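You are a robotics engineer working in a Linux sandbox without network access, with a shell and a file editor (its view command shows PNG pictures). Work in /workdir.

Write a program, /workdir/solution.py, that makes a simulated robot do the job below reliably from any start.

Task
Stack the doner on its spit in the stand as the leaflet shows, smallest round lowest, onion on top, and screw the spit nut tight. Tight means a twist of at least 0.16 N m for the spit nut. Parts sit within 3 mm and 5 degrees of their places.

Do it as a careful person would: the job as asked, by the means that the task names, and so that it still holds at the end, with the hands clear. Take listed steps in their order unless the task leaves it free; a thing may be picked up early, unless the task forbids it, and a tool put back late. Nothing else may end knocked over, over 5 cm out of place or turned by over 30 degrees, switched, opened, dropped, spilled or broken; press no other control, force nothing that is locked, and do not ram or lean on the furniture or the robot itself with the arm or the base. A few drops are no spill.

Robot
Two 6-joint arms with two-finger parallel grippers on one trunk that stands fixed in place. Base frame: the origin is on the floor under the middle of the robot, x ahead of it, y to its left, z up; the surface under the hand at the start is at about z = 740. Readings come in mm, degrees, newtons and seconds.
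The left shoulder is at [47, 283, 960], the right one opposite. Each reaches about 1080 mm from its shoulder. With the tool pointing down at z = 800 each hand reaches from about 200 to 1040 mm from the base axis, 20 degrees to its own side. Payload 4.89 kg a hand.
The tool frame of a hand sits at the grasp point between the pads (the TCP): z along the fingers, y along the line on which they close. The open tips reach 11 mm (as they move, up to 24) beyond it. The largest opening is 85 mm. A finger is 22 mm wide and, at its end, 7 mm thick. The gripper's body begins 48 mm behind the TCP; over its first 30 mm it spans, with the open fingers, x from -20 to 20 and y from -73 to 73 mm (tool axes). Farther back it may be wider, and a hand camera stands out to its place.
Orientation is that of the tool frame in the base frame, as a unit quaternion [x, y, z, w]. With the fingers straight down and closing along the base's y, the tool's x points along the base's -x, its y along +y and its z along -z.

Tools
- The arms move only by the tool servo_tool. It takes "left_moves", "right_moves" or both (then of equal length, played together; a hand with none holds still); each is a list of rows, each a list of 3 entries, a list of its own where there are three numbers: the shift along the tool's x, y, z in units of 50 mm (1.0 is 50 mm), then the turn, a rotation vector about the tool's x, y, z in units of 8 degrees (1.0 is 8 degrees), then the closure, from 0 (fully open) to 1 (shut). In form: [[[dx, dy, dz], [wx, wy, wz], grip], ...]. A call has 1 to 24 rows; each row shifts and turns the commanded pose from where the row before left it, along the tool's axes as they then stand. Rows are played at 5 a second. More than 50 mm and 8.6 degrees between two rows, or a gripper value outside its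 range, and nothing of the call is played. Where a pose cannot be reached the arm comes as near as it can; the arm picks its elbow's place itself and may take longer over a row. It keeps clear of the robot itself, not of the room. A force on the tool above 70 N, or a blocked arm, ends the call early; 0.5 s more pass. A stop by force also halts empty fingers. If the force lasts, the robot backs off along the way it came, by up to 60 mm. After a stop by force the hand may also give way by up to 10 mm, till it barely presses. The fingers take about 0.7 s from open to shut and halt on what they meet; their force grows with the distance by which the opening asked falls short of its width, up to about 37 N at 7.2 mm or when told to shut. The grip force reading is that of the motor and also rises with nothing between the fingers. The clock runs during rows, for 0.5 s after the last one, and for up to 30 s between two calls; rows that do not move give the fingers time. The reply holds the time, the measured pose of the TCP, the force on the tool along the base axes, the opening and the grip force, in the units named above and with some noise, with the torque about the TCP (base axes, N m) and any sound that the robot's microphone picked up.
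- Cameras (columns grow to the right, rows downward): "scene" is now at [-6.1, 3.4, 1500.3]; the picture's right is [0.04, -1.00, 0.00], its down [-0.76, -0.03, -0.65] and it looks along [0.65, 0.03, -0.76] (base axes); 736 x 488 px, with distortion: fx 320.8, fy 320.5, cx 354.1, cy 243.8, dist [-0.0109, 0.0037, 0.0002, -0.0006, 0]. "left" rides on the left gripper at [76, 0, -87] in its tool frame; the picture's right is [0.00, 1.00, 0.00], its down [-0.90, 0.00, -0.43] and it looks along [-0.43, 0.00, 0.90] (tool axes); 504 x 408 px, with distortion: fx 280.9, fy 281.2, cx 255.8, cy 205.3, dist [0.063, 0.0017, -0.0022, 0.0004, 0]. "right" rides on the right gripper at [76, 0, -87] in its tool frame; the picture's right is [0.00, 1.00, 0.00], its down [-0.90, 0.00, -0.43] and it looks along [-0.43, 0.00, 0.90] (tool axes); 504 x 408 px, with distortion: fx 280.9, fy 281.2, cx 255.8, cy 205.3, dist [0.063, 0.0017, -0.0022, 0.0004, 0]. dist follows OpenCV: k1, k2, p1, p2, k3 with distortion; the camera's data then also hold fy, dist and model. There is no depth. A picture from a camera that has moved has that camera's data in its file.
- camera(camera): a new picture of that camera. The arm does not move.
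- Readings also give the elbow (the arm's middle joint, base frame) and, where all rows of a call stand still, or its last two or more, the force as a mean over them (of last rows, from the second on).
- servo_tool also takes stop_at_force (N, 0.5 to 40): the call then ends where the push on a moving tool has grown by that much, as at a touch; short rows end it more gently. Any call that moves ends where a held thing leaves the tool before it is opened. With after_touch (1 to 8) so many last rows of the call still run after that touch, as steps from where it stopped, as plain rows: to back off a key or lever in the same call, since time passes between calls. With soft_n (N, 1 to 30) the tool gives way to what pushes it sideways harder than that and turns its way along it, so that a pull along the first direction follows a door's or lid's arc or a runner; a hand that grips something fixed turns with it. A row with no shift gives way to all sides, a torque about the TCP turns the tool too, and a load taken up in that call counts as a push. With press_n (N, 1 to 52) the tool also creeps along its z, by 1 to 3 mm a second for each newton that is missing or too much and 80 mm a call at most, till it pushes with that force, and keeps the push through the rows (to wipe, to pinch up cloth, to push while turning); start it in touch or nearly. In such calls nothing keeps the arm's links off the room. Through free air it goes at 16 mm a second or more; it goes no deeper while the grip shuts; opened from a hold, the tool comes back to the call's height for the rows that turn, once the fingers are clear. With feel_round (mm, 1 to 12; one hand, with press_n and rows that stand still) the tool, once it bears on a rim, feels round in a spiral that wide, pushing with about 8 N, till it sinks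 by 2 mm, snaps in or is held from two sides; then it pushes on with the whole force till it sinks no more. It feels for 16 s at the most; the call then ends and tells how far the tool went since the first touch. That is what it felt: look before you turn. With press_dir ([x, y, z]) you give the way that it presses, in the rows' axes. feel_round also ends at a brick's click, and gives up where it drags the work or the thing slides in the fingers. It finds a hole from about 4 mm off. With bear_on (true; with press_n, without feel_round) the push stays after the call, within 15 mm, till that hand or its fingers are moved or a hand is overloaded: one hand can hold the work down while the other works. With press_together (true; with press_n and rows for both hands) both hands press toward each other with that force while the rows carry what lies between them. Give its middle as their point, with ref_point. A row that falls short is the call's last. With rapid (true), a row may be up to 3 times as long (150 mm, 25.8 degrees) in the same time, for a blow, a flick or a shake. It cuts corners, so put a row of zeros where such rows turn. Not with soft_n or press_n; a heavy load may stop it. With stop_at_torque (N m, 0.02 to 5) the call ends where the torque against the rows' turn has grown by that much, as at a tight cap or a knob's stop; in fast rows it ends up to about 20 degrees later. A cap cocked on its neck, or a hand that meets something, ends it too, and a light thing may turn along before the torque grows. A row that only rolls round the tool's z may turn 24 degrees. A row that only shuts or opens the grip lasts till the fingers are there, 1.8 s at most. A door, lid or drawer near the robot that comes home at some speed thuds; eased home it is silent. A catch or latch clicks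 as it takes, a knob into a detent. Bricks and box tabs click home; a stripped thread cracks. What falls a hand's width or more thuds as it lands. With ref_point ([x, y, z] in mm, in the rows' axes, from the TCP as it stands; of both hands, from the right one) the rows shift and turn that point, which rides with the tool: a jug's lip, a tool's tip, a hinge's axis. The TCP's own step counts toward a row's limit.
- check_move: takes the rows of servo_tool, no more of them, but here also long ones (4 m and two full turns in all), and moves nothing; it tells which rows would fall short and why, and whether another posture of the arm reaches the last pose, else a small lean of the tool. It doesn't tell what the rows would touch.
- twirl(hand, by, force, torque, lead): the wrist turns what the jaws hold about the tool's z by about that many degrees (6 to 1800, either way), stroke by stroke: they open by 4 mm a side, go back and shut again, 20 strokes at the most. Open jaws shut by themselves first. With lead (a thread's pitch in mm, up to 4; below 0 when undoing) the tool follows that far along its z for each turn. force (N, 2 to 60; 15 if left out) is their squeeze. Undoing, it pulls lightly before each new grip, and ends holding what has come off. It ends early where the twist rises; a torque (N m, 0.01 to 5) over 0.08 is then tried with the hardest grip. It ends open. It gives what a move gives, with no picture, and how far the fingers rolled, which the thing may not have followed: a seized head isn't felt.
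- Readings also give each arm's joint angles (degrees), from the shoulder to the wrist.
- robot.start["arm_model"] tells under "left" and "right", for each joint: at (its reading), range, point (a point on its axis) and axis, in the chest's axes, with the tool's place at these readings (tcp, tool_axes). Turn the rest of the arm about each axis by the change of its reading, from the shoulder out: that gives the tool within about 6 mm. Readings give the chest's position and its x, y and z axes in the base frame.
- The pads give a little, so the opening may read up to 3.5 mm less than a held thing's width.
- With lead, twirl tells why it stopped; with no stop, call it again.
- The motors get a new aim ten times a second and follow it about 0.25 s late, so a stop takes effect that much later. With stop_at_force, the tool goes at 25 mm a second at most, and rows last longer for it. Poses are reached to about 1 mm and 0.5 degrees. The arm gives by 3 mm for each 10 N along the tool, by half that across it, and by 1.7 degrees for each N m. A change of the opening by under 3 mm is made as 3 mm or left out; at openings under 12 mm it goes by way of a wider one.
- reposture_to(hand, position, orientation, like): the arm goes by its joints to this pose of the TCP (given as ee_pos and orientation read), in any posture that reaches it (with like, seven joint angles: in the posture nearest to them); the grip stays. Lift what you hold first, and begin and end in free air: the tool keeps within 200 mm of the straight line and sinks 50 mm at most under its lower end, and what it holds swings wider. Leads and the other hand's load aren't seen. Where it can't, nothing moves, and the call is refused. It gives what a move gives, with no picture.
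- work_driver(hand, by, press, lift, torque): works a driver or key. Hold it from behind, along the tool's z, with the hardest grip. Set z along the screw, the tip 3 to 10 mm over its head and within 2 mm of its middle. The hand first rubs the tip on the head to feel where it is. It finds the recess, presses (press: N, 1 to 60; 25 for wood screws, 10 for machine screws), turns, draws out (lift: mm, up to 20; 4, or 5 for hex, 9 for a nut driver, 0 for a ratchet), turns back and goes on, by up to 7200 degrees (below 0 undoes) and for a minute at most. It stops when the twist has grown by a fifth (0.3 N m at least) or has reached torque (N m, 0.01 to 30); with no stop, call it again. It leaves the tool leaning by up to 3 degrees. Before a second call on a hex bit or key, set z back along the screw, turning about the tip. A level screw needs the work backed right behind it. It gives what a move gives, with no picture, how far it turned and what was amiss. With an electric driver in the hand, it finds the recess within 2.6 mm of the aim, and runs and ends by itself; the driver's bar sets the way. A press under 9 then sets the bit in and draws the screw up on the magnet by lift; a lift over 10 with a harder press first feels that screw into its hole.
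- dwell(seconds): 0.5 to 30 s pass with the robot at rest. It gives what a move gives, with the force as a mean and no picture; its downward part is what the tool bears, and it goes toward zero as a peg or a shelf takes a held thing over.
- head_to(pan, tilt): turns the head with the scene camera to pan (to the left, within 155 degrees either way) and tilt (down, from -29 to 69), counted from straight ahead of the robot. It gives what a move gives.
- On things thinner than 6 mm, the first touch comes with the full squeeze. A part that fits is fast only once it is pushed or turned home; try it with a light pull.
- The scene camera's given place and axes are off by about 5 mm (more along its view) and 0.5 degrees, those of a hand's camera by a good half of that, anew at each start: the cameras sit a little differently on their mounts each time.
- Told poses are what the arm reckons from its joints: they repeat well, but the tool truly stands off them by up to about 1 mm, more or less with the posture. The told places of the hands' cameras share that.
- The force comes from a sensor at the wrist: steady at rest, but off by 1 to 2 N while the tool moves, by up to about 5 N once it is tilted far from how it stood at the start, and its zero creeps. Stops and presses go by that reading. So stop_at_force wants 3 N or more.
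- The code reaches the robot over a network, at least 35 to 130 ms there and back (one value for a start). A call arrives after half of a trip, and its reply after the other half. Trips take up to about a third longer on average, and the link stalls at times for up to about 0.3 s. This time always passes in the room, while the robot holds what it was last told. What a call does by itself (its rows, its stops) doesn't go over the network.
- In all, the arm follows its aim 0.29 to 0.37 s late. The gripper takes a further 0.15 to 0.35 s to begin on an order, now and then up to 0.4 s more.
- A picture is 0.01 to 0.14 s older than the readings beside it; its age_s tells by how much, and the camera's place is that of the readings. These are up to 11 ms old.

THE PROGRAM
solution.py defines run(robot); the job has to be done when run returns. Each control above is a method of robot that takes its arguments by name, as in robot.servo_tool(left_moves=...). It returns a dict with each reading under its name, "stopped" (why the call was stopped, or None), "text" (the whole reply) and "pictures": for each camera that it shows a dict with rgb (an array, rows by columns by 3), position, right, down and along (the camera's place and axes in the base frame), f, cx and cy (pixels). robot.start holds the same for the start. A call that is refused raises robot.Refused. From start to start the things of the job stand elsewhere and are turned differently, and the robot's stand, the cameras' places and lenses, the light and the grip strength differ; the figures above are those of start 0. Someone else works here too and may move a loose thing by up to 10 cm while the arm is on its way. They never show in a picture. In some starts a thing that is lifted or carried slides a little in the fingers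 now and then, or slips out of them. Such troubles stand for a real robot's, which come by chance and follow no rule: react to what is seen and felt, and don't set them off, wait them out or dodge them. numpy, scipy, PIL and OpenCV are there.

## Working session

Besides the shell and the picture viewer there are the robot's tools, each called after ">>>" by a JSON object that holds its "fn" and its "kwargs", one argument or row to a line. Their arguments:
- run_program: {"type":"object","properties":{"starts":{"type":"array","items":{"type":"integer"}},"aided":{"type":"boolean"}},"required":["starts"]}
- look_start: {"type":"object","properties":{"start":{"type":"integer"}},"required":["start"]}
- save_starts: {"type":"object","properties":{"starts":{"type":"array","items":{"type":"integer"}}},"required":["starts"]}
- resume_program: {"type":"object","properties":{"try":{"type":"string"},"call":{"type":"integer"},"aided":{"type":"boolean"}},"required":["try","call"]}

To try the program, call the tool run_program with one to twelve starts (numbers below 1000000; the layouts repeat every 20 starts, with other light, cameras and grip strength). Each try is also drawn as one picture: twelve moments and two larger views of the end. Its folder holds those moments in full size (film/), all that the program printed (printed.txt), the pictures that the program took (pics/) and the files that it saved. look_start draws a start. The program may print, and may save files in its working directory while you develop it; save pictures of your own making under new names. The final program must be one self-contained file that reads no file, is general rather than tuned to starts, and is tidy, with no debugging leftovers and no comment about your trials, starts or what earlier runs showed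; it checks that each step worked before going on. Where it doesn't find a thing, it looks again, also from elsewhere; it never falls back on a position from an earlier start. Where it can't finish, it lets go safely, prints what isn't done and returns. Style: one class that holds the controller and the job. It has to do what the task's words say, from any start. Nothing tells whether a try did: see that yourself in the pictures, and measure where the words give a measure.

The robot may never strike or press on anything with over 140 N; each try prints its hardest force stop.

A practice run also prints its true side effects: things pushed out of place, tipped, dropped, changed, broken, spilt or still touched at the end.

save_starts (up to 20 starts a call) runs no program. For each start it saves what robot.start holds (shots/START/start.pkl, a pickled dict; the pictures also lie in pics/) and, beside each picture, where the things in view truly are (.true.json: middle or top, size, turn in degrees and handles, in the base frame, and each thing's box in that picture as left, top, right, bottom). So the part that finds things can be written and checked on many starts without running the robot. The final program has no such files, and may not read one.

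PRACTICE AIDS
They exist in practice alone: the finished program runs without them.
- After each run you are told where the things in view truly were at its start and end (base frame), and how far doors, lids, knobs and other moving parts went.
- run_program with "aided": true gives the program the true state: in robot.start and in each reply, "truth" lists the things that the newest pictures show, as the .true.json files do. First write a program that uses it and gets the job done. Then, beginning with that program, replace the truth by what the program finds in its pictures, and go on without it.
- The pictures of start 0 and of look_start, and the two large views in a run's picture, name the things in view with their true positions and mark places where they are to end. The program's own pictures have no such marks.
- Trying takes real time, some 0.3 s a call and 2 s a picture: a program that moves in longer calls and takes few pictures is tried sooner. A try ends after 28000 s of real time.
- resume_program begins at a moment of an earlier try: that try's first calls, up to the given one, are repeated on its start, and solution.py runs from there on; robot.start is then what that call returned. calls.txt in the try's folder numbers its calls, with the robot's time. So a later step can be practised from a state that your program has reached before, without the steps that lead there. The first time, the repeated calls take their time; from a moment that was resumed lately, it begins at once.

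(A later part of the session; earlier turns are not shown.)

```bash
cd /workdir/dev; wc -l *.py; cat p1.py
```

```text
   66 base.py
   23 cal1.py
   38 cal2.py
   29 clear.py
   99 dbg.py
   44 fit.py
   23 m1.py
   24 m2.py
   14 mont.py
   36 off.py
  481 p1.py
  188 p2.py
  321 p3.py
   21 t1.py
   18 t2.py
   17 t3.py
   10 t4.py
   23 t5.py
    9 t6.py
   34 t7.py
   39 t8.py
   18 vis.py
    8 z.py
 1583 total
"""Stacks a doner on its spit as the leaflet shows and screws the spit nut tight.

Lengths are in mm, angles in degrees, forces in N. The stand's frame has its origin on the table
under the socket. A part's own z axis points up once it is on the spit.
"""
from types import SimpleNamespace

import cv2
import numpy as np
from scipy.optimize import least_squares
from scipy.spatial.transform import Rotation

SIDE = {"left": 1, "right": -1}
OTHER = {"left": "right", "right": "left"}
X, Y, Z = np.eye(3)
DOWN = np.diag([-1.0, 1.0, -1.0])
OPEN = 85.0
CAMERA_AT = np.array([76.0, 0.0, -87.0])
CAMERA_ALONG = np.array([-0.43, 0.0, 0.903])

TABLE = 740.0
TRAVEL = 300.0              # heights from here on count from the table
STAND_HALF, STAND_TOP = 79.4, 6.0
SOCKET_TOP, SOCKET_FLOOR = 48.0, 8.0
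SPIT_LENGTH, COLLAR = 234.0, (48.0, 56.0)
SPIT_TIP = SOCKET_FLOOR + SPIT_LENGTH
SPIT_ON_REST, NUT_ON_TIP = 28.0, 250.7
RACK_FLOOR, RACK_WALL, SLOT_PITCH = 5.0, 42.0, 62.0
ROUNDS = (("small lamb", 44), ("small chicken", 50), ("medium lamb", 56),
          ("medium chicken", 62), ("large lamb", 68), ("large chicken", 74))
HUES = {"lamb": (-12, 17, 0.36), "chicken": (20, 44, 0.36), "onion": (-80, -12, 0.13)}  # from, to, least saturation
THREAD_PITCH, TIGHT, TWIST = 1.5, 0.16, 0.27


def turn(vector):
    return Rotation.from_rotvec(np.asarray(vector, float), degrees=True).as_matrix()


def turn_vector(matrix):
    return Rotation.from_matrix(matrix).as_rotvec(degrees=True)


def unit(vector):
    return vector / (np.linalg.norm(vector, axis=-1, keepdims=True) + 1e-12)


def swing(a, b):
    """The shortest turn that takes direction a to direction b."""
    axis = np.cross(a, b)
    return turn(unit(axis) * np.degrees(np.arctan2(np.linalg.norm(axis), a @ b)))


def lean(axis):
    return np.degrees(np.arccos(np.clip(axis[2], -1, 1)))


def box(low, high):
    return np.array([[x, y, z] for x in (low[0], high[0]) for y in (low[1], high[1])
                     for z in (low[2], high[2])], float)


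def lathe(*profile):
    a = np.linspace(0, 2 * np.pi, 72, endpoint=False)
    return np.concatenate([np.c_[r * np.cos(a), r * np.sin(a), np.full(len(a), z)] for r, z in profile])


def grid(*spans):
    """All combinations of offsets, each span given as (reach, step) or 0."""
    axes = [np.arange(-s[0], s[0] + 1e-6, s[1]) if s else [0.0] for s in spans]
    return np.stack(np.meshgrid(*axes, indexing="ij"), -1).reshape(-1, len(spans))


def make_part(name, colour, solids, radius, height, width, marks=(), trust=1.0):
    """A part as convex solids about its middle, with rings marked on its top. The fingers close on its width.
    Trust tells how true its outline is, and up to the height sunk something else hides it."""
    return SimpleNamespace(name=name, colour=colour, solids=solids, radius=radius, height=height, width=width,
                           marks=list(marks), trust=trust, sunk=-10.0,
                           at=np.zeros(3), axes=np.eye(3), match=0.0, grasp=None)


def placed(part, at, axes, **changes):
    """A copy of a part at another place."""
    return SimpleNamespace(**{**vars(part), "at": np.array(at, float), "axes": axes, **changes})


def make_parts():
    """The parts in the leaflet's order."""
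    bar = np.r_[box((-4.5, -4.5, 0), (4.5, 4.5, 208)), box((-6, -6, 1.5), (6, 6, 202))]
    collar = lathe((18, COLLAR[0]), (18, COLLAR[1]))
    thread = lathe((4.8, 208), (4.8, 232.5), (3.5, SPIT_LENGTH))
    spit = make_part("spit", None, [s - Z * SPIT_LENGTH / 2 for s in (bar, collar, thread)], 18, SPIT_LENGTH, 12)
    plate = make_part("plate", None, [lathe((49.7, -2), (49.7, 2))], 50, 4, 4, [lathe((8.9, 2))])
    rounds = [make_part(name + " round", name.split()[1], [lathe((r - 3, -10), (r - 1, -8), (r - 1, 8), (r - 3, 10))],
                        r, 22, 22, [lathe((10.7, 11))], trust=0.15) for name, r in ROUNDS]
    onion = make_part("onion", "onion", [lathe((26, -13), (26.4, -6), (25.4, 1), (20.9, 8), (14.8, 12.4))],
                      27, 26, 54, [lathe((14.9, 12.4)), lathe((9.2, 12.4))], trust=0.6)
    lobes = np.radians([a + b for a in range(0, 360, 60) for b in (-7, 0, 7)])
    knob = np.array([[r * np.cos(a), r * np.sin(a), z] for a in lobes for r, z in ((21.1, -5.4), (21.1, 8.8), (19, 12))])
    nut = make_part("nut", "black", [knob, lathe((14, -13.7), (14, -5.4))], 21, 27.4, 42)
    return [spit, plate, *rounds, onion, nut]


def finger_solids(width):
    """The gripper's fingers and palm at an opening, as convex solids in the tool frame."""
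    angle = np.arcsin((width / 2 - 5.7) / 57.5)
    drop, crank = 57.5 * np.cos(angle) - 77.5, np.radians(40) - angle
    knuckle = (37 + 31.7 * np.cos(crank - 0.12), -83.5 + 31.7 * np.sin(crank - 0.12))
    half = width / 2
    pad = [(11, half, drop + 44.5), (11, half + 7.5, drop + 44.5), (11, half + 15, drop + 14),
           (11, half + 15, drop), (11, half, drop)]
    link = [(14, half + 2, drop + 6), (14, half + 31, drop - 2), (14, *knuckle), (19, 8, -72)]
    solids = [box((-17, -38, -90), (17, 38, -48))]
    for shape in (pad, link):
        for side in (-1, 1):
            solids.append(np.array([(s * x, side * y, z) for x, y, z in shape for s in (-1, 1)]))
    return solids


def hand_points(width):
    """Points on a gripper, its camera and its wrist in the tool frame, each with a radius."""
    solids = finger_solids(width) + [box((40, -24, -125), (102, 24, -75))]
    points = np.unique(np.concatenate([(s[:, None] + s).reshape(-1, 3) / 2 for s in solids]).round(), axis=0)
    return np.r_[np.c_[points, np.zeros(len(points))], [(0, 0, -z, 43) for z in range(115, 270, 15)]]


def distance(points, obstacle):
    """From points to a box of three half sizes or a cylinder of two, given with its middle and axes."""
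    at, axes, half = obstacle
    local = np.abs((points - at) @ axes)
    if len(half) == 2:
        local = np.stack([np.hypot(local[..., 0], local[..., 1]), local[..., 2]], -1)
    beyond = local - half
    return np.linalg.norm(np.maximum(beyond, 0), axis=-1) + np.minimum(beyond.max(-1), 0)


class DonerJob:
    def __init__(self, robot):
        self.robot = robot
        self.now = robot.start
        self.aim = {hand: self.pose(hand) for hand in SIDE}
        self.opening = dict.fromkeys(SIDE, OPEN)
        self.flipped = dict.fromkeys(SIDE, False)
        self.held = dict.fromkeys(SIDE)
        self.mount = {camera: np.zeros(6) for camera in ("scene", *SIDE)}
        self.white = {camera: np.ones(3) for camera in self.mount}
        self.parts = make_parts()
        self.spit, self.plate, *self.rounds, self.onion, self.nut = self.parts
        self.done = []
        self.origin, self.yaw = np.array([0, 0, TABLE]), 0.0
        self.fixtures = []
        self.balanced = set()

    # ------------------------------------------------------------------ moving

    def pose(self, hand):
        return (np.array(self.now[hand + "_ee_pos"], float),
                Rotation.from_quat(self.now[hand + "_orientation"]).as_matrix())

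    def at(self, x, y, z):
        """A point of the stand's frame in the base frame."""
        return self.origin + turn(Z * self.yaw) @ np.array([x, y, z], float)

    def tool(self, heading, pitch, roll=0):
        """Fingers pitched up from straight down toward a heading of the stand's frame."""
        return turn(Z * (self.yaw + heading)) @ turn(-Y * pitch) @ DOWN @ turn(Z * roll)

    def play(self, hand, rows, **options):
        """Plays (shift, turn) rows and keeps track of the commanded pose. Tells whether they were stopped."""
        closure = float(np.clip(1 - self.opening[hand] / OPEN, 0, 1))
        for first in range(0, len(rows), 24):
            batch = rows[first:first + 24]
            moves = [[(shift / 50).tolist(), (spin / 8).tolist(), closure] for shift, spin in batch]
            self.now = self.robot.servo_tool(**{hand + "_moves": moves}, **options)
            at, axes = self.aim[hand]
            for shift, spin in batch:
                at, axes = at + axes @ shift, axes @ turn(spin)
            true_at, true_axes = self.pose(hand)
            trust = 1.0 if self.now["stopped"] or np.linalg.norm(true_at - at) > 6 else 0.25
            self.aim[hand] = (at + trust * (true_at - at), axes @ turn(trust * turn_vector(axes.T @ true_axes)))
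            if self.held[hand] and not self.holds(hand):
                part, self.held[hand] = self.held[hand], None
                raise InterruptedError(f"the {part.name} slipped out of the fingers")
            if self.now["stopped"]:
                return True
        return False

    def rest(self, hand, rows=1):
        self.play(hand, [(np.zeros(3), np.zeros(3))] * rows)

    def move(self, hand, *goals, step=45, settle=False, **options):
        """Goes through (position, axes) goals in straight lines, never winding the wrist past its stop."""
        home = self.tool(0, 60, 180) if self.flipped[hand] else self.tool(0, 0)

        def split(axes):
            tilt = swing(home[:, 2], axes[:, 2])
            return np.r_[turn_vector(tilt), turn_vector((tilt @ home).T @ axes)[2]]

        rows, (at, axes) = [], self.aim[hand]
        for goal, goal_axes in goals:
            start, a, b = at, split(axes), split(goal_axes)
            count = int(max(np.linalg.norm(goal - at) / step, np.linalg.norm(turn_vector(axes.T @ goal_axes)) / 8.4))
            for count in range(count + 1, count + 60):
                shares = np.linspace(0, 1, count + 1)[:, None]
                path = [turn(c[:3]) @ home @ turn(Z * c[3]) for c in a + shares * (b - a)]
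                spins = [turn_vector(p.T @ q) for p, q in zip(path, path[1:])]
                if np.linalg.norm(spins, axis=1).max() < 8.5:
                    break
            rows += [(p.T @ (goal - start) / count, spin) for p, spin in zip(path, spins)]
            at, axes = goal, goal_axes
        if settle:
            rows.append((np.zeros(3), np.zeros(3)))
        stopped = self.play(hand, rows, **options)
        if not options and (stopped or np.linalg.norm(self.pose(hand)[0] - at) > 8):
            raise RuntimeError(f"the {hand} hand did not get to its goal: {self.now['stopped'] or 'out of reach'}")
        return stopped

    def shift(self, hand, by, **options):
        at, axes = self.aim[hand]
        return self.move(hand, (at + by, axes), **options)

    def grip(self, hand, opening):
        self.opening[hand] = opening
        self.rest(hand)
        for _ in range(3):
            before = self.now[hand + "_width"]
            if abs(before - opening) < 1.5:
                break
            self.rest(hand)
            if abs(self.now[hand + "_width"] - before) < 0.3:
                break

    def holds(self, hand):
        width = self.now[hand + "_width"]
        return width > max(self.opening[hand] + 1.2, 2.0) and self.now[hand + "_finger_force"] > 2

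    def let_go(self, hand, opening):
        self.held[hand] = None
        self.grip(hand, opening)

    def waiting_pose(self, hand, flipped):
        return self.at(-170, SIDE[hand] * 380, TRAVEL + 20), self.tool(0, 55, 180) if flipped else self.tool(0, 0)

    def rise(self, hand):
        """The pose straight above the hand from which it travels clear of everything."""
        at, axes = self.aim[hand]
        return np.r_[at[:2], max(at[2], TABLE + TRAVEL)], axes

    def park(self, hand):
        self.move(hand, self.rise(hand), self.waiting_pose(hand, self.flipped[hand]))

    def set_wrist(self, hand, flipped):
        """Parks the hand. Flipped, the wrist rides above the tool, so that it can be level just over the table."""
        self.park(hand)
        if self.flipped[hand] != flipped:
            at, axes = self.waiting_pose(hand, flipped)
            like = list(self.now[hand + "_joint angles"])
            like[4:] = (-10, -90, 0) if flipped else (100, 90, 0)
            self.now = self.robot.reposture_to(hand=hand, position=at.tolist(), like=like,
                                               orientation=Rotation.from_matrix(axes).as_quat().tolist())
            self.aim[hand] = self.pose(hand)
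            self.flipped[hand] = self.now[hand + "_joint angles"][5] < 0
            if self.flipped[hand] != flipped:
                raise RuntimeError(f"the {hand} wrist did not turn over")

    # ------------------------------------------------------------------ seeing

    def look(self, camera):
        return self.make_view(camera, self.robot.camera(camera=camera)["pictures"][camera])

    def look_at(self, hand, target, axes, distance, *via):
        """Takes a picture with the target in the middle, at the given distance from the camera."""
        self.move(hand, *via, (target - axes @ (CAMERA_AT + distance * CAMERA_ALONG), axes), settle=True)
        return self.look(hand)

    def make_view(self, camera, shot):
        view = SimpleNamespace(
            camera=camera, rgb=cv2.GaussianBlur((shot["rgb"] * self.white[camera]).astype(np.float32), (0, 0), 0.7),
            told=(np.array(shot["position"], float), np.array([shot["right"], shot["down"], shot["along"]], float)),
            focal=np.array([shot["f"], shot.get("fy", shot["f"])]), centre=np.array([shot["cx"], shot["cy"]]),
            dist=np.array(shot.get("dist", np.zeros(5)), float), masks={})
        self.remount(view, self.mount[camera])
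        view.hidden = np.zeros(view.rgb.shape[:2], np.uint8)
        for hand in SIDE:
            at, axes = self.pose(hand)
            solids = finger_solids(self.now[hand + "_width"])
            if hand != camera:
                solids += [lathe((42, -80), (42, -290)), box((40, -24, -125), (102, 24, -75))]
            for solid in solids:
                points = solid @ axes.T + at
                if ((points - view.at) @ view.axes[2]).min() > 5:
                    view.hidden |= self.paint(view, [points])
        view.hidden = cv2.dilate(view.hidden, np.ones((5, 5), np.uint8))
        view.hidden[[0, 1, 2, -3, -2, -1]] = view.hidden[:, [0, 1, 2, -3, -2, -1]] = 1
        return view

    @staticmethod
    def remount(view, mount):
        """Corrects the camera's told place by a shift and a turn in its own axes."""
        view.at, view.axes = view.told[0] + mount[:3] @ view.told[1], turn(mount[3:]).T @ view.told[1]

    @staticmethod
    def project(view, points):
        c = (points - view.at) @ view.axes.T
        x, y = np.moveaxis(c[..., :2] / np.maximum(c[..., 2:], 1), -1, 0)
        k1, k2, p1, p2, k3 = view.dist
        r = np.minimum(x * x + y * y, 3)
        return np.stack([x * k + 2 * p1 * x * y + p2 * (r + 2 * x * x),
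                         y * k + p1 * (r + 2 * y * y) + 2 * p2 * x * y], -1) * view.focal + view.centre

    @staticmethod
    def on_level(view, pixels, height):
        """Where the rays of these pixels meet the level at that height over the table."""
        ideal = (np.array(pixels, float).reshape(-1, 1, 2) - view.centre) / view.focal
        ideal = cv2.undistortPoints(ideal, np.eye(3), view.dist).reshape(-1, 2)
        rays = np.c_[ideal, np.ones(len(ideal))] @ view.axes
        return view.at + rays * ((TABLE + height - view.at[2]) / np.minimum(rays[:, 2:], -1e-3))

    @staticmethod
    def sample(image, pixels, outside=0):
        rows, columns = image.shape[:2]
        u, v = np.moveaxis(np.rint(pixels).astype(int), -1, 0)
        values = image[np.clip(v, 0, rows - 1), np.clip(u, 0, columns - 1)]
        values[(u < 0) | (u >= columns) | (v < 0) | (v >= rows)] = outside
        return values

    def paint(self, view, solids):
        """The pixels that convex solids, given in the base frame, cover."""
        image = np.zeros(view.rgb.shape[:2], np.uint8)
        for points in solids:
            pixels = np.clip(self.project(view, points), -2000, 2000).astype(np.float32)
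            cv2.fillConvexPoly(image, np.rint(cv2.convexHull(pixels) * 16).astype(np.int32), 1, shift=4)
        return image

    def cover(self, view, part):
        return self.paint(view, [solid @ part.axes.T + part.at for solid in part.solids])

    @staticmethod
    def mask(view, colour):
        """The pixels of a colour: that of a part, green for the table or grey for metal and paper."""
        if colour not in view.masks:
            hue, saturation, value = cv2.split(cv2.cvtColor(view.rgb, cv2.COLOR_RGB2HSV))
            green = (hue > 75) & (hue < 170) & (saturation > 0.15)
            light = np.median(value[green]) if green.any() else value.mean()
            if colour == "green":
                found = green
            elif colour == "grey":
                found = ~green & (saturation < 0.3) & (value > 0.6 * light)
            elif colour == "black":
                found = (saturation < 0.4) & (value < np.where(green, 0.5, 0.6) * light)
            else:
                low, high, least = HUES[colour]
                found = ((hue - low) % 360 < high - low) & (saturation > least) & (value > 0.2 * light)
            view.masks[colour] = cv2.morphologyEx(found.astype(np.uint8), cv2.MORPH_CLOSE, np.ones((3, 3), np.uint8))
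        return view.masks[colour]

    def outline(self, view, part, marks=False):
        """Visible points of a part's outline: in its own frame, as pixels, their outward normals and their weights."""
        found = []
        marks = part.marks if marks and unit(view.at - part.at) @ part.axes[:, 2] > 0.4 else []
        for index, solid in enumerate(part.solids + marks):
            world = solid @ part.axes.T + part.at
            c = (world - view.at) @ view.axes.T
            ring = cv2.convexHull((1000 * c[:, :2] / np.maximum(c[:, 2:], 1)).astype(np.float32), returnPoints=False)[:, 0]
            start, side = solid[ring], solid[np.roll(ring, -1)] - solid[ring]
            corners = self.project(view, world[ring])
            lengths = np.clip(np.linalg.norm(np.roll(corners, -1, 0) - corners, axis=1), 1e-6, 600)
            ends = np.r_[0, np.cumsum(lengths)]
            along = np.arange(0, ends[-1], 2.0)
            k = np.searchsorted(ends, along, "right") - 1
            points = start[k] + side[k] * ((along - ends[k]) / lengths[k])[:, None]
            pixels = self.project(view, points @ part.axes.T + part.at)
            ahead = unit(self.project(view, (points + 0.01 * side[k]) @ part.axes.T + part.at) - pixels)
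            hidden = view.hidden
            if index < len(part.solids) > 1:
                hidden = hidden | self.paint(view, [s @ part.axes.T + part.at for s in part.solids if s is not solid])
            keep = (self.sample(hidden, pixels, 1) == 0) & (points @ part.axes[2] + part.at[2] > TABLE + part.sunk)
            weights = np.full(keep.sum(), part.trust if index < len(part.solids) else 1.0)
            found.append((points[keep], pixels[keep], np.c_[ahead[:, 1], -ahead[:, 0]][keep], weights))
        return [np.concatenate(column) for column in zip(*found)]

    @staticmethod
    def edges(view, pixels, normals, reach):
        """For each pixel, the offset along its normal to the clearest edge nearby, and that edge's strength."""
        if not len(pixels):
            return np.zeros(0), np.zeros(0)
        offsets = np.arange(-reach - 2, reach + 2.01, 0.5)
        taps = (pixels[:, None] + offsets[:, None] * normals[:, None]).astype(np.float32)
        profile = cv2.remap(view.rgb, taps[..., 0], taps[..., 1], cv2.INTER_LINEAR, borderMode=cv2.BORDER_REPLICATE)
        slope, offsets = np.linalg.norm(profile[:, :-4] - profile[:, 4:], axis=2), offsets[2:-2]
        k = np.argmax((slope * np.exp(-0.5 * (offsets / (1.2 * reach)) ** 2))[:, 2:-2], 1) + 2
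        each = np.arange(len(k))
        k += (slope[each, k + 1] > slope[each, k]).astype(int) - (slope[each, k - 1] > slope[each, k])
        a, b, c = slope[each, k - 1], slope[each, k], slope[each, k + 1]
        return offsets[k] + 0.5 * np.clip((a - c) / (2 * np.minimum(a - 2 * b + c, -1e-6)), -1, 1), b

    def sweep(self, views, part, frame, offsets):
        """Moves the part to the best of many offsets (shift and turn, in the frame's axes). Gives its score."""
        ats = part.at + offsets[:, :3] @ frame.T
        turns = Rotation.from_rotvec(offsets[:, 3:] @ frame.T, degrees=True).as_matrix() @ part.axes
        score, total = np.zeros(len(offsets)), 1e-6
        for view in views:
            points, _, normals, _ = (column[::2] for column in self.outline(view, part))
            weights = 1 / (np.abs(normals @ normals.T) ** 8).sum(1) ** 0.7
            pixels = self.project(view, points @ turns.transpose(0, 2, 1) + ats[:, None])
            inner, outer = pixels - 1.5 * normals, pixels + 1.5 * normals
            contrast = np.linalg.norm(self.sample(view.rgb, inner) - self.sample(view.rgb, outer), axis=2)
            gain = np.minimum(contrast / 25, 1)
            if part.colour:
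                mask = self.mask(view, part.colour)
                gain = (gain + self.sample(mask, inner - 2 * normals) + 1 - self.sample(mask, outer)) / 3
            score += np.where(self.sample(view.hidden, pixels, 1), 0.5 if part.colour else 0.3, gain) @ weights
            total += weights.sum()
        best = np.argmax(score)
        part.at, part.axes = ats[best], turns[best]
        return score[best] / total

    def match_edges(self, view, part, reach, bias=0.0):
        """Pairs the part's outline with the nearest clear edges. Also tells which points are on theirs already."""
        points, pixels, normals, weights = self.outline(view, part, marks=True)
        offset, strength = self.edges(view, pixels + bias, normals, reach)
        goal = pixels + bias + offset[:, None] * normals
        return (view, points, goal, normals, weights * (strength > 6)), (strength > 6) & (abs(offset) < 1.5 / weights ** 0.3)

    def gaps(self, match, at, axes, bias=0.0):
        view, points, goal, normals, weights = match
        gaps = ((self.project(view, points @ axes.T + at) + bias - goal) * normals).sum(1)
        return 0.5 * np.arcsinh(weights * gaps / 0.5)

    def fit(self, views, part, frame, freedom):
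        """Fits the part's outline to the edges. Freedom is the likely error in shift and turn along the frame's
        axes; of several pictures each may be off by a pixel. Gives the share of the outline that lies on an edge."""
        at, axes, doubt = part.at, part.axes, 0.7 if len(views) > 1 else 0.0

        def place(values):
            offset = values[:6] * freedom
            part.at, part.axes = at + frame @ offset[:3], turn(frame @ offset[3:]) @ axes
            return doubt * values[6:].reshape(-1, 2)

        def misses(values):
            return np.concatenate([self.gaps(match, part.at, part.axes, bias)
                                   for bias, match in zip(place(values), matches)] + [values])

        values = np.zeros(6 + 2 * len(views))
        for reach in (4, 3, 2.5, 2.5):
            matches, close = zip(*(self.match_edges(view, part, reach, bias) for view, bias in zip(views, place(values))))
            values = least_squares(misses, values, max_nfev=12).x
        place(values)
        close = np.concatenate(close)
        return close.sum() / max(len(close), 20)

    def blobs(self, view, colour, least=25):
        """Each patch of a colour as its pixels and their middle."""
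        mask = cv2.morphologyEx(self.mask(view, colour) & (1 - view.hidden), cv2.MORPH_OPEN, np.ones((3, 3), np.uint8))
        count, labels, stats, middles = cv2.connectedComponentsWithStats(mask)
        return [(labels == i, middles[i]) for i in range(1, count) if stats[i, cv2.CC_STAT_AREA] >= least]

    def overlap(self, view, part, blob):
        cover = (cv2.erode(self.cover(view, part), np.ones((3, 3), np.uint8)) > 0) & (view.hidden == 0)
        return (cover & blob).sum() / max((cover | blob).sum(), 1)

    def find_slab(self, view, middle, reach, size, margin, angles):
        """Finds a grey rectangle with green table all round it. Gives its score, middle and turn."""
        cell = 4.0
        spots = grid((reach, cell), (reach, cell), 0).reshape(int(2 * reach / cell) + 1, -1, 3)
        inner = tuple(int(s / cell) | 1 for s in size[::-1])
        gap, outer = (tuple(n + 2 * int(m / cell) for n in inner) for m in (margin, margin + 12))
        best = (-1.0, middle, 0.0)
        for angle in angles:
            points = spots @ turn(Z * angle).T + middle
            pixels = self.project(view, points)
            grey, green = (self.sample(self.mask(view, c) & (1 - view.hidden), pixels).astype(np.float32)
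                           for c in ("grey", "green"))
            ring = cv2.boxFilter(green, -1, outer, normalize=False) - cv2.boxFilter(green, -1, gap, normalize=False)
            score = cv2.blur(grey, inner) * (ring / (np.prod(outer) - np.prod(gap))) ** 2
            score = cv2.GaussianBlur(score, (0, 0), 1)
            peak = np.unravel_index(np.argmax(score), score.shape)
            if score[peak] > best[0]:
                best = (float(score[peak]), points[peak], float(angle))
        return best
```

```bash
cd /workdir/dev; cat p2.py
```

```text
    # ------------------------------------------------------------------ finding things

    def scene_views(self):
        """Pictures of the head camera: as it stands, then turned to other sides."""
        yield self.look("scene")
        pan, tilt = self.now["head pan, tilt"]
        for other in (pan - 20, pan + 20, pan):
            self.robot.head_to(pan=other, tilt=tilt)
            self.now = self.robot.dwell(seconds=0.5)
            yield self.look("scene")

    def stand_in(self, view):
        """The stand's base plate as this picture shows it, or None."""
        if view.camera == "scene":
            search = (self.on_level(view, view.centre, STAND_TOP)[0], 560, (150, 150), 8, np.arange(-44, 45, 4))
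        else:
            search = (self.at(0, 0, STAND_TOP), 160, (150, 150), 8, self.yaw + np.arange(-4, 5, 2))
        score, at, yaw = self.find_slab(view, *search)
        stand = make_part("stand", None, [box((-STAND_HALF, -STAND_HALF, 0), (STAND_HALF, STAND_HALF, 0))], 0, 0, 0)
        stand.at, stand.axes = at, turn(Z * yaw)
        self.sweep([view], stand, np.eye(3), grid((6, 2), (6, 2), 0, 0, 0, (3, 1.5)))
        if score < 0.2 or self.fit([view], stand, np.eye(3), (5, 5, 0 if view.camera == "scene" else 4, 0, 0, 3)) < 0.4:
            return None
        if view.camera not in self.balanced:
            colour = np.median(view.rgb[self.cover(view, stand) > 0], axis=0)
            self.white[view.camera] = colour.mean() / colour
            self.balanced.add(view.camera)
        return stand

    def find_stand(self):
        for view in self.scene_views():
            stand = self.stand_in(view)
            if stand:
                self.origin, self.yaw = np.r_[stand.at[:2], TABLE], turn_vector(stand.axes)[2]
                return
        raise RuntimeError("the stand is not in sight")

    def calibrate(self, hand, attitudes):
        """Views the stand from several sides and solves for its place and for the camera's on its mount."""
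        views = []
        self.move(hand, self.rise(hand), (self.at(-120, SIDE[hand] * 60, TRAVEL), self.aim[hand][1]))
        for *attitude, distance in attitudes:
            view = self.look_at(hand, self.at(0, 0, 20), self.tool(*attitude), distance)
            stand = self.stand_in(view)
            if stand:
                views.append((view, stand))
                self.origin, self.yaw = np.r_[stand.at[:2], TABLE], turn_vector(stand.axes)[2]
        self.park(hand)
        if len(views) < 3:
            raise RuntimeError(f"the {hand} camera does not see the stand")
        return self.solve_mount(hand, views)

    def solve_mount(self, hand, views):
        def misses(values):
            for view, _ in views:
                self.remount(view, values[3:])
            gaps = [self.gaps(match, np.r_[values[:2], TABLE + STAND_TOP], turn(Z * values[2])) for match in matches]
            return np.concatenate(gaps + [values[3:6] / 3, values[6:] / 0.3])

        values = np.r_[self.origin[:2], self.yaw, np.zeros(6)]
        for _ in range(3):
            matches = [self.match_edges(view, stand, 2)[0] for view, stand in views]
            values = least_squares(misses, values).x
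            for _, stand in views:
                stand.at, stand.axes = np.r_[values[:2], TABLE + STAND_TOP], turn(Z * values[2])
        self.mount[hand] = values[3:]
        return values[:3]

    def find_rounds(self, view):
        """Matches each patch of meat with the round that would look as long, standing in a rack beside the stand."""
        frame = turn(Z * self.yaw)
        for colour in ("lamb", "chicken"):
            for blob, middle in self.blobs(view, colour, 400):
                for part in self.rounds:
                    at = self.on_level(view, middle, RACK_FLOOR + part.radius)[0]
                    if part.colour != colour or abs((at - self.origin) @ frame[:, 0]) > 130:
                        continue
                    guess = placed(part, at, frame @ turn(X * 90), sunk=RACK_WALL)
                    self.sweep([view], guess, frame, grid((12, 2), (8, 1), 0, 0, 0, 0))
                    self.fit([view], guess, frame, (4, 4, 0, 0, 0, 0))
                    lengths = blob.any(1).sum() + 3, self.cover(view, guess).any(1).sum()
                    match = min(lengths) / max(lengths)
                    if match > max(0.93, part.match) and self.overlap(view, guess, blob) > 0.55:
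                        part.at, part.axes, part.match = guess.at, guess.axes, match

    def find_plate(self, views):
        """Tries the free slots next to the rounds for the plate."""
        frame, found = turn(Z * self.yaw), [part for part in self.rounds if part.match]
        for part in found:
            for side in (-1, 1):
                at = np.r_[(part.at + side * SLOT_PITCH * frame[:, 1])[:2], TABLE + RACK_FLOOR + self.plate.radius]
                if min(np.linalg.norm((at - other.at)[:2]) for other in found) > SLOT_PITCH / 2:
                    guess = placed(self.plate, at, part.axes, sunk=RACK_WALL)
                    score = self.sweep(views, guess, frame, grid((1, 1), (3, 1), 0, 0, 0, 0))
                    if score > max(0.5, self.plate.match):
                        self.plate.at, self.plate.axes, self.plate.match = guess.at, guess.axes, score

    def survey_racks(self):
        """Looks at both sides of the stand until the plate and all rounds are found."""
        views, discs = [], [self.plate, *self.rounds]
        for y, pitch in ((280, 45), (220, 35), (340, 55)):
            for hand, side in SIDE.items():
                views.append(self.look_at(hand, self.at(-30, side * y, 60), self.tool(0, pitch, 180), 300))
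                self.find_rounds(views[-1])
            self.find_plate(views)
            if all(part.match for part in discs):
                break
        for part in discs:
            if not part.match:
                raise RuntimeError(f"the {part.name} is not in sight")
            foot = np.r_[part.at[:2], TABLE]
            self.fixtures += [(foot, turn(Z * self.yaw), half) for half in ((60, 42, 4), (46, 22, 37))]

    def spit_in(self, view):
        """The spit as it lies in this picture, tried both ways round, or None."""
        score, at, angle = self.find_slab(view, self.at(-130, 0, 20), 280, (24, 190), 20, np.arange(-90, 90, 5))
        guesses = []
        for way in (0, 180):
            frame = turn(Z * (angle + way))
            guess = placed(self.spit, np.r_[at[:2], TABLE + SPIT_ON_REST], frame @ turn(X * 90))
            guesses.append((self.sweep([view], guess, frame, grid((14, 2), (24, 3), 0, 0, 0, (4.5, 1.5))), guess))
        return max(guesses, key=lambda g: g[0])[1] if score > 0.5 else None

    def spot(self, view, part):
        """Looks for the onion or the nut standing on the table, and notes its place if it is there."""
        best = 0.5
        for blob, middle in self.blobs(view, part.colour):
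            guess = placed(part, self.on_level(view, middle, part.height / 2)[0], np.eye(3))
            if np.linalg.norm(guess.at - self.origin) > 650 or self.overlap(view, guess, blob) < 0.3:
                continue
            self.sweep([view], guess, np.eye(3), grid((8, 2), (8, 2), 0, 0, 0, (20, 20) if part is self.nut else 0))
            cover = self.cover(view, guess)
            around = cv2.dilate(cover, np.ones((9, 9), np.uint8)) > cover | view.hidden
            match = self.overlap(view, guess, blob)
            if match > best and around.any() and self.mask(view, "green")[around].mean() > 0.3:
                best, part.at, part.axes, part.match = match, guess.at, guess.axes, match
        return best > 0.5

    def search(self, hand, part):
        """Looks for the onion or the nut with the head camera, then with the hand's from several places."""
        self.park(hand)
        if self.spot(self.look("scene"), part):
            return
        for x, y in ((-40, -280), (60, -150), (0, 0), (-150, -100), (-120, -400), (60, -400), (-100, 120)):
            self.move(hand, (self.at(x, y, TRAVEL + 30), self.tool(0, 0)), settle=True)
            if self.spot(self.look(hand), part):
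                return
        raise RuntimeError(f"the {part.name} is not in sight")

    def seat(self, part):
        """The height of a part's middle in the finished stack."""
        if part is self.spit:
            return SOCKET_FLOOR + SPIT_LENGTH / 2
        below = self.parts[1:[other.name for other in self.parts].index(part.name)]
        return SOCKET_FLOOR + COLLAR[1] + sum(other.height for other in below) + part.height / 2

    def watch(self, hand, height=SPIT_TIP + 20):
        """Sets a free, flipped hand beside the stand, clear of the other's way, with its camera on the spit."""
        axes = self.tool(-SIDE[hand] * 60, 72, 180)
        at = self.at(0, 0, height) - axes @ (CAMERA_AT + 280 * CAMERA_ALONG)
        if np.linalg.norm(at - self.aim[hand][0]) > 3:
            self.move(hand, self.rise(hand), (np.r_[at[:2], max(at[2], TABLE + TRAVEL)], axes), (at, axes), settle=True)

    def measure_grasp(self, hand):
        """Finds with both hand cameras where the held part sits between the pads."""
        part, (at, axes) = self.held[hand], self.pose(hand)
        part.at, part.axes = at + axes @ part.grasp[0], axes @ part.grasp[1]
        views = [self.look(camera) for camera in SIDE]
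        disc = part is self.plate or part in self.rounds
        if disc and part.axes[2, 2] < 0:
            part.axes = part.axes @ turn(X * 180)
        self.sweep(views, part, axes, grid((12, 1.5), 0, (12, 1.5), 0, 0 if disc else (12, 2), 0))
        if part is self.nut:
            self.sweep(views, part, part.axes, grid(0, 0, 0, 0, 0, (30, 5)))
        if self.fit(views, part, axes, (3, 0.5, 3, 1, 3, 4 if part is self.nut else 0.3)) > 0.3:
            part.grasp = axes.T @ (part.at - at), axes.T @ part.axes

    def sits_on_stack(self, part, height):
        """Whether pictures from both hands show the part upright on the spit's axis, its middle at that height."""
        views = [self.look(camera) for camera in SIDE]
        guess = placed(part, self.at(0, 0, height), turn(Z * self.yaw), sunk=SOCKET_TOP)
        if part is self.nut:
            self.sweep(views, guess, np.eye(3), grid(0, 0, 0, 0, 0, (30, 3)))
        share = self.fit(views, guess, np.eye(3), (2, 2, 2, 1.5, 1.5, 2 if part is self.nut else 0))
        off = guess.at - self.at(0, 0, height)
        part.at, part.axes = guess.at, guess.axes
        return share > 0.55 and np.hypot(*off[:2]) < 4.5 and abs(off[2]) < 3 and lean(guess.axes[:, 2]) < 5
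```

```bash
cd /workdir/dev; cat p3.py
```

```text
    # ------------------------------------------------------------------ taking things

    def obstacles(self, part):
        """What a hand that reaches for the part has to keep clear of."""
        found = self.fixtures + [(self.origin, turn(Z * self.yaw), half)
                                 for half in ((STAND_HALF, STAND_HALF, STAND_TOP), (18, 18, SOCKET_TOP))]
        if self.spit in self.done:
            found.append((self.origin, np.eye(3), (9, SPIT_TIP)))
        found += [(other.at, other.axes, (other.radius, other.height / 2))
                  for other in self.parts[1:] if other is not part and other.match]
        behind = max(STAND_HALF, (part.at - self.origin) @ turn(Z * self.yaw)[:, 0] + part.radius + 20)
        for swivel in (-15, 15):
            easel = turn(Z * (self.yaw + swivel)) @ turn(Y * 27)
            foot = self.at(behind, (part.at - self.origin) @ turn(Z * self.yaw)[:, 1], 0)
            found.append((foot + easel @ (50, 0, 150), easel, (50, 300, 150)))
        return found

    def clearance(self, hand, at, axes, width, obstacles):
        """The least gap between the hand and the obstacles as it comes in along its own axis."""
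        points = hand_points(width)
        world, radii = points[:, :3] @ axes.T + at, points[:, 3]
        wrist = at - 242 * axes[:, 2]
        inward = np.array([60, SIDE[hand] * 420, wrist[2]]) - wrist
        inward = unit(inward - axes[:, 2] * (inward @ axes[:, 2]))
        world = np.r_[world, wrist + np.outer((35, 70, 105), inward)]
        radii = np.r_[radii, 50, 50, 55]
        path = world - np.array([0, 20, 45, 75, 110, 150])[:, None, None] * axes[:, 2]
        return min((distance(path, obstacle) - radii).min() for obstacle in obstacles)

    def grasp_from_above(self, hand, part):
        """The grasp of the onion or the nut that keeps the hand clearest, leaning only if it has to."""
        obstacles, best = self.obstacles(part), None
        for tilt in (0, 10, -10, 20, -20, 30, -30):
            for roll in range(-135, 136, 15):
                axes = self.tool(0, 0, roll) @ turn(Y * tilt)
                if part is self.nut:
                    at = part.at + 4.5 * Z - 11 * axes[:, 2]
                else:
                    at = part.at + (0.17 * abs(tilt) - 7) * Z - 16 * axes[:, 2]
                gap = self.clearance(hand, at, axes, part.width + 16, obstacles)
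                score = min(gap, 12) + 0.2 * min(gap, 25) - 0.2 * abs(tilt) - 0.01 * abs(roll)
                if best is None or score > best[0]:
                    best = (score, at, axes)
            if best[0] > 16 - 0.2 * abs(tilt):
                break
        return best[1:]

    def grasp_of_disc(self, part):
        """The grasp of a disc by its faces. Small ones are taken from low down, between their neighbours."""
        radii = (50, 56, 62, 68)
        pitch, depth = (70, 4) if part is self.plate else (np.interp(part.radius, radii, (75, 65, 60, 45)),
                                                           np.interp(part.radius, radii, (2, 6, 8, 12)))
        axes = self.tool(0, pitch, 180)
        return part.at - (part.radius - depth) * axes[:, 2], axes

    def grasp_of_spit(self):
        """The grasp at the spit's middle, leaning so that the hand clears the table once the spit is upright."""
        along = self.spit.axes[:, 2]
        across = unit(np.cross(Z, along))
        forward = -(0.5 * along + 0.866 * np.cross(along, across))
        back = max(12, 30 - (self.spit.at[2] - TABLE) * 1.15)
        return self.spit.at - back * forward, np.c_[np.cross(across, forward), across, forward]

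    def approach(self, hand, at, axes, opening, back):
        """Comes down from the travel height to a point on the line of a grasp, and takes a picture there."""
        near = at - back * axes[:, 2]
        if np.linalg.norm(self.aim[hand][0] - near) > 25:
            high = near - axes[:, 2] * (TABLE + TRAVEL - near[2]) / -axes[2, 2] if axes[2, 2] < -0.8 else near
            self.move(hand, self.rise(hand), (np.r_[high[:2], TABLE + TRAVEL], axes))
        self.opening[hand] = opening
        self.move(hand, (near, axes), settle=True)
        return self.look(hand)

    def take(self, hand, part, at, axes, squeeze=0):
        """Feels its way to the grasp and shuts. Backs off and raises an error if the part is not there."""
        start = self.aim[hand][0]
        self.move(hand, (at - 55 * axes[:, 2], axes))
        blocked = self.move(hand, (at, axes), stop_at_force=6)
        if not blocked or np.linalg.norm(self.pose(hand)[0] - at) < 3:
            opening = self.opening[hand]
            self.grip(hand, squeeze)
            if self.holds(hand) and abs(self.now[hand + "_width"] - part.width) < 5:
                at, axes = self.pose(hand)
                part.grasp = (axes.T @ (part.at - at)) * (1, 0, 1), axes.T @ part.axes
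                self.held[hand] = part
                return
            self.grip(hand, opening)
        self.move(hand, (start, axes))
        raise InterruptedError(f"the {hand} hand did not get hold of the {part.name}")

    def pick_spit(self, hand):
        spit = next((found for found in map(self.spit_in, self.scene_views()) if found), None)
        if spit:
            above = self.look_at(hand, spit.at, self.tool(0, 0), 300, self.rise(hand),
                                 (np.r_[spit.at[:2], TABLE + TRAVEL], self.tool(0, 0)))
            spit = self.spit_in(above)
        if not spit:
            raise InterruptedError("the spit is not in sight")
        self.fit([above], spit, spit.axes, (3, 1, 3, 0, 2, 0))
        self.spit.at, self.spit.axes = spit.at, spit.axes
        near = self.approach(hand, *self.grasp_of_spit(), 40, 70)
        if self.fit([above, near], self.spit, spit.axes, (3, 3, 3, 1, 2, 0)) < 0.4:
            raise InterruptedError("the spit is not where it was")
        self.fixtures.append((np.r_[self.spit.at[:2], TABLE], self.spit.axes, (16, 22, 110)))
        self.take(hand, self.spit, *self.grasp_of_spit())
        self.shift(hand, 40 * Z, step=15)

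    def pick_disc(self, hand, part):
        view = self.approach(hand, *self.grasp_of_disc(part), part.width + 9, 60)
        guess, frame = placed(part, part.at, part.axes, sunk=RACK_WALL), turn(Z * self.yaw)
        self.sweep([view], guess, frame, grid(0, (3, 0.75), 0, 0, 0, 0))
        if self.fit([view], guess, frame, (0 if part is self.plate else 1, 2, 0, 0.5, 0, 0)) < 0.35:
            raise InterruptedError(f"the {part.name} is not where it was")
        part.at = guess.at
        self.take(hand, part, *self.grasp_of_disc(part))
        self.shift(hand, 35 * Z, step=10)

    def pick_loose(self, hand, part):
        if not part.match:
            self.search(hand, part)
        at, axes = self.grasp_from_above(hand, part)
        for back in (260, 80):
            before, view = part.at, self.approach(hand, at, axes, part.width + 16, back)
            if not self.spot(view, part) or (back < 100 and np.linalg.norm(part.at - before) > 10):
                part.match = 0
                raise InterruptedError(f"the {part.name} is not where it was")
            self.fit([view], part, np.eye(3), (2, 2, 0, 0, 0, 10 if part is self.nut else 0))
            at, axes = self.grasp_from_above(hand, part) if back > 100 else (at + part.at - before, axes)
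        self.take(hand, part, at, axes, 0 if part is self.nut else part.width - 6)
        self.shift(hand, -40 * axes[:, 2], step=15)
        self.shift(hand, axes[:, 2] * (TABLE + TRAVEL - self.aim[hand][0][2]) / axes[2, 2], step=30)

    # ------------------------------------------------------------------ building

    def upright(self, hand, height, axes):
        """The pose nearest to these axes that holds the part upright on the spit's axis, its middle at a height."""
        offset, part_axes = self.held[hand].grasp
        up = axes @ part_axes[:, 2]
        axes = swing(up * np.sign(up[2]), Z) @ axes
        return self.at(0, 0, height) - axes @ offset, axes

    def height_of(self, hand):
        at, axes = self.pose(hand)
        return (at + axes @ self.held[hand].grasp[0])[2] - TABLE

    def push_on(self, hand):
        self.rest(hand, 2)
        return np.array(self.now[hand + "_contact_force"])

    def lower(self, hand, axes, mouth, goal, enough, force):
        """Lowers the held part from the height at which it starts to engage till it meets something. If it jams
        on the way, it follows the sideways push; if it lands on the mouth, it is measured again."""
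        for nudge in ((0, 0), (0, 0), (1, 0), (-1, 0), (0, 1), (0, -1), (1.5, 1.5), (-1.5, -1.5)):
            self.move(hand, self.upright(hand, mouth + 22, axes), step=20, settle=True)
            self.measure_grasp(hand)
            at, axes = self.upright(hand, mouth + 6, axes)
            self.move(hand, (at + 1.5 * np.r_[nudge, 0], axes), settle=True)
            for _ in range(5):
                self.shift(hand, Z * (goal - self.height_of(hand)), stop_at_force=force)
                if self.height_of(hand) < enough:
                    return
                if self.height_of(hand) > mouth - 3:
                    break
                push = self.push_on(hand)
                self.shift(hand, 8 * Z)
                push = (push - self.push_on(hand)) * (1, 1, 0)
                self.shift(hand, unit(push) * min(1.5, 0.6 * np.linalg.norm(push)))
            self.shift(hand, Z * (mouth + 6 - self.height_of(hand)), step=8)
        raise RuntimeError(f"the {self.held[hand].name} does not go into its place")

    def install_spit(self):
        hand, axes, middle = "right", self.tool(0, 60), SPIT_LENGTH / 2
        self.pick_spit(hand)
        self.move(hand, (np.r_[self.aim[hand][0][:2], TABLE + 230], self.aim[hand][1]), step=30)
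        self.move(hand, self.upright(hand, SOCKET_TOP + middle + 65, axes), step=25)
        self.watch("left", SOCKET_TOP + 70)
        self.lower(hand, axes, SOCKET_TOP + middle, SOCKET_FLOOR + middle - 5, SOCKET_FLOOR + middle + 3, 8)
        self.let_go(hand, 40)
        self.shift(hand, -70 * self.aim[hand][1][:, 2], settle=True)
        return self.sits_on_stack(self.spit, self.seat(self.spit))

    def install_disc(self, part):
        hand = "left" if (part.at - self.origin) @ turn(Z * self.yaw)[:, 1] > 0 else "right"
        side, seat = SIDE[hand], self.seat(part)
        self.watch(OTHER[hand])
        self.pick_disc(hand, part)
        self.move(hand, self.rise(hand), step=25)
        mouth = SPIT_TIP + part.height / 2
        at, axes = self.upright(hand, mouth + 40, self.tool(-side * 35, 90, 180 + side * 90))
        self.move(hand, (at - 110 * axes[:, 2], axes), (at, axes), step=25)
        self.lower(hand, axes, mouth, seat + (5 if part is self.plate else 8), seat + 18, 6)
        self.shift(hand, 5 * Z)
        self.let_go(hand, part.width + 10)
        self.shift(hand, -50 * axes[:, 2], step=8)
        self.shift(hand, -30 * axes[:, 2], settle=True)
        sits = self.sits_on_stack(part, seat)
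        self.move(hand, self.rise(hand))
        return sits

    def set_on_top(self, part, seat, force):
        """Takes the onion or the nut with the right hand and sets it over the spit's tip."""
        hand = "right"
        if self.flipped[hand]:
            self.set_wrist(hand, False)
        self.pick_loose(hand, part)
        up = self.aim[hand][1].T @ Z
        axes = self.tool(0, 0, -120 if abs(up[0]) < 0.05 else -75) @ swing(up, -Z)
        mouth = SPIT_TIP + part.height / 2
        self.move(hand, self.upright(hand, mouth + 35, axes), step=30)
        self.watch("left")
        self.lower(hand, axes, mouth, seat - 4, seat + 2, force)
        self.let_go(hand, part.width + 18)
        self.shift(hand, 50 * Z, settle=True)
        sits = self.sits_on_stack(part, seat)
        self.park("left")
        return sits

    def spin(self, hand, angle, step, lead=0.0, **options):
        """Turns the hand about its own axis, following a thread of that lead."""
        count = int(abs(angle) / step - 1e-6) + 1
        return self.play(hand, [(Z * lead * angle / 360 / count, Z * angle / count)] * count, **options)

    def twist(self, hand):
        self.rest(hand, 2)
        return self.now[hand + "_wrist_torque"][2]

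    def wind(self, hand, angle):
        """Turns the wrist to this angle of its last joint."""
        self.spin(hand, angle - self.now[hand + "_joint angles"][6], 24)

    def screw_nut(self):
        """Runs the nut down in strokes and tightens it in small steps. Gives the twist that it then takes."""
        hand, twist = "right", 0.0
        self.move(hand, (self.at(0, 0, NUT_ON_TIP + 60), self.tool(0, 0, -100)))
        self.shift(hand, -44.5 * Z, stop_at_force=5)
        for stroke in range(14):
            self.wind(hand, -160)
            self.grip(hand, 0)
            if not self.holds(hand):
                break
            slack = self.twist(hand)
            if stroke < 7:
                seated = self.spin(hand, 300, 24, THREAD_PITCH, stop_at_torque=0.1)
            else:
                seated = self.spin(hand, 240, 7, THREAD_PITCH, stop_at_torque=0.06)
            twist = abs(self.twist(hand) - slack)
            while (seated or twist > 0.1) and twist < TWIST and self.now[hand + "_joint angles"][6] < 160:
                self.spin(hand, 4, 4)
                twist = abs(self.twist(hand) - slack)
            self.grip(hand, self.nut.width + 18)
            if twist >= TWIST:
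                break
        self.grip(hand, self.nut.width + 18)
        self.shift(hand, 60 * Z)
        self.wind(hand, 0)
        return twist

    def install(self, part):
        """One try at a part. Tells whether it then sits in its place."""
        if part is self.spit:
            return self.install_spit()
        if part is self.onion:
            return self.set_on_top(part, self.seat(part), 5)
        if part is self.nut:
            return self.set_on_top(part, NUT_ON_TIP, 4) and self.screw_nut() >= TWIST
        return self.install_disc(part)

    # ------------------------------------------------------------------ the job

    def prepare(self):
        self.find_stand()
        self.park("right")
        self.set_wrist("left", True)
        left = self.calibrate("left", [(0, 45, 180, 340), (0, 45, 180, 170), (0, 40, 100, 200), (0, 40, 100, 340),
                                       (-35, 55, 180, 260), (0, 40, 260, 340), (0, 40, 260, 200)])
        right = self.calibrate("right", [(0, 0, 0, 340), (0, 0, 0, 170), (0, 10, 100, 180), (0, 10, 100, 340),
                                         (30, 25, 0, 260), (0, 10, -100, 340), (0, 10, -100, 180)])
        x, y, self.yaw = (left + right) / 2
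        self.origin = np.array([x, y, TABLE])
        view = self.look("scene")
        for part in (self.onion, self.nut):
            self.spot(view, part)

    def retreat(self, hand):
        if self.aim[hand][0][2] < TABLE + TRAVEL - 5:
            self.shift(hand, -40 * self.aim[hand][1][:, 2], step=15)
        self.park(hand)

    def build(self):
        self.prepare()
        for part in self.parts:
            if part is self.plate:
                self.park("left")
                self.set_wrist("right", True)
                self.survey_racks()
            for _ in range(5):
                try:
                    if self.install(part):
                        break
                    raise RuntimeError(f"the {part.name} does not sit in its place")
                except InterruptedError as trouble:
                    print(f"{trouble}; trying again")
                    for hand in SIDE:
                        self.retreat(hand)
            else:
                raise RuntimeError(f"the {part.name} could not be put in its place")
            self.done.append(part)

    def run(self):
        try:
            self.build()
        except (RuntimeError, self.robot.Refused) as trouble:
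            print(f"stopping: {trouble}")
        for hand in SIDE:
            self.retreat(hand)
        missing = [part.name for part in self.parts if part not in self.done]
        print("not done: " + ", ".join(missing) if missing else "the doner is stacked and the nut is tight")


def run(robot):
    DonerJob(robot).run()
```

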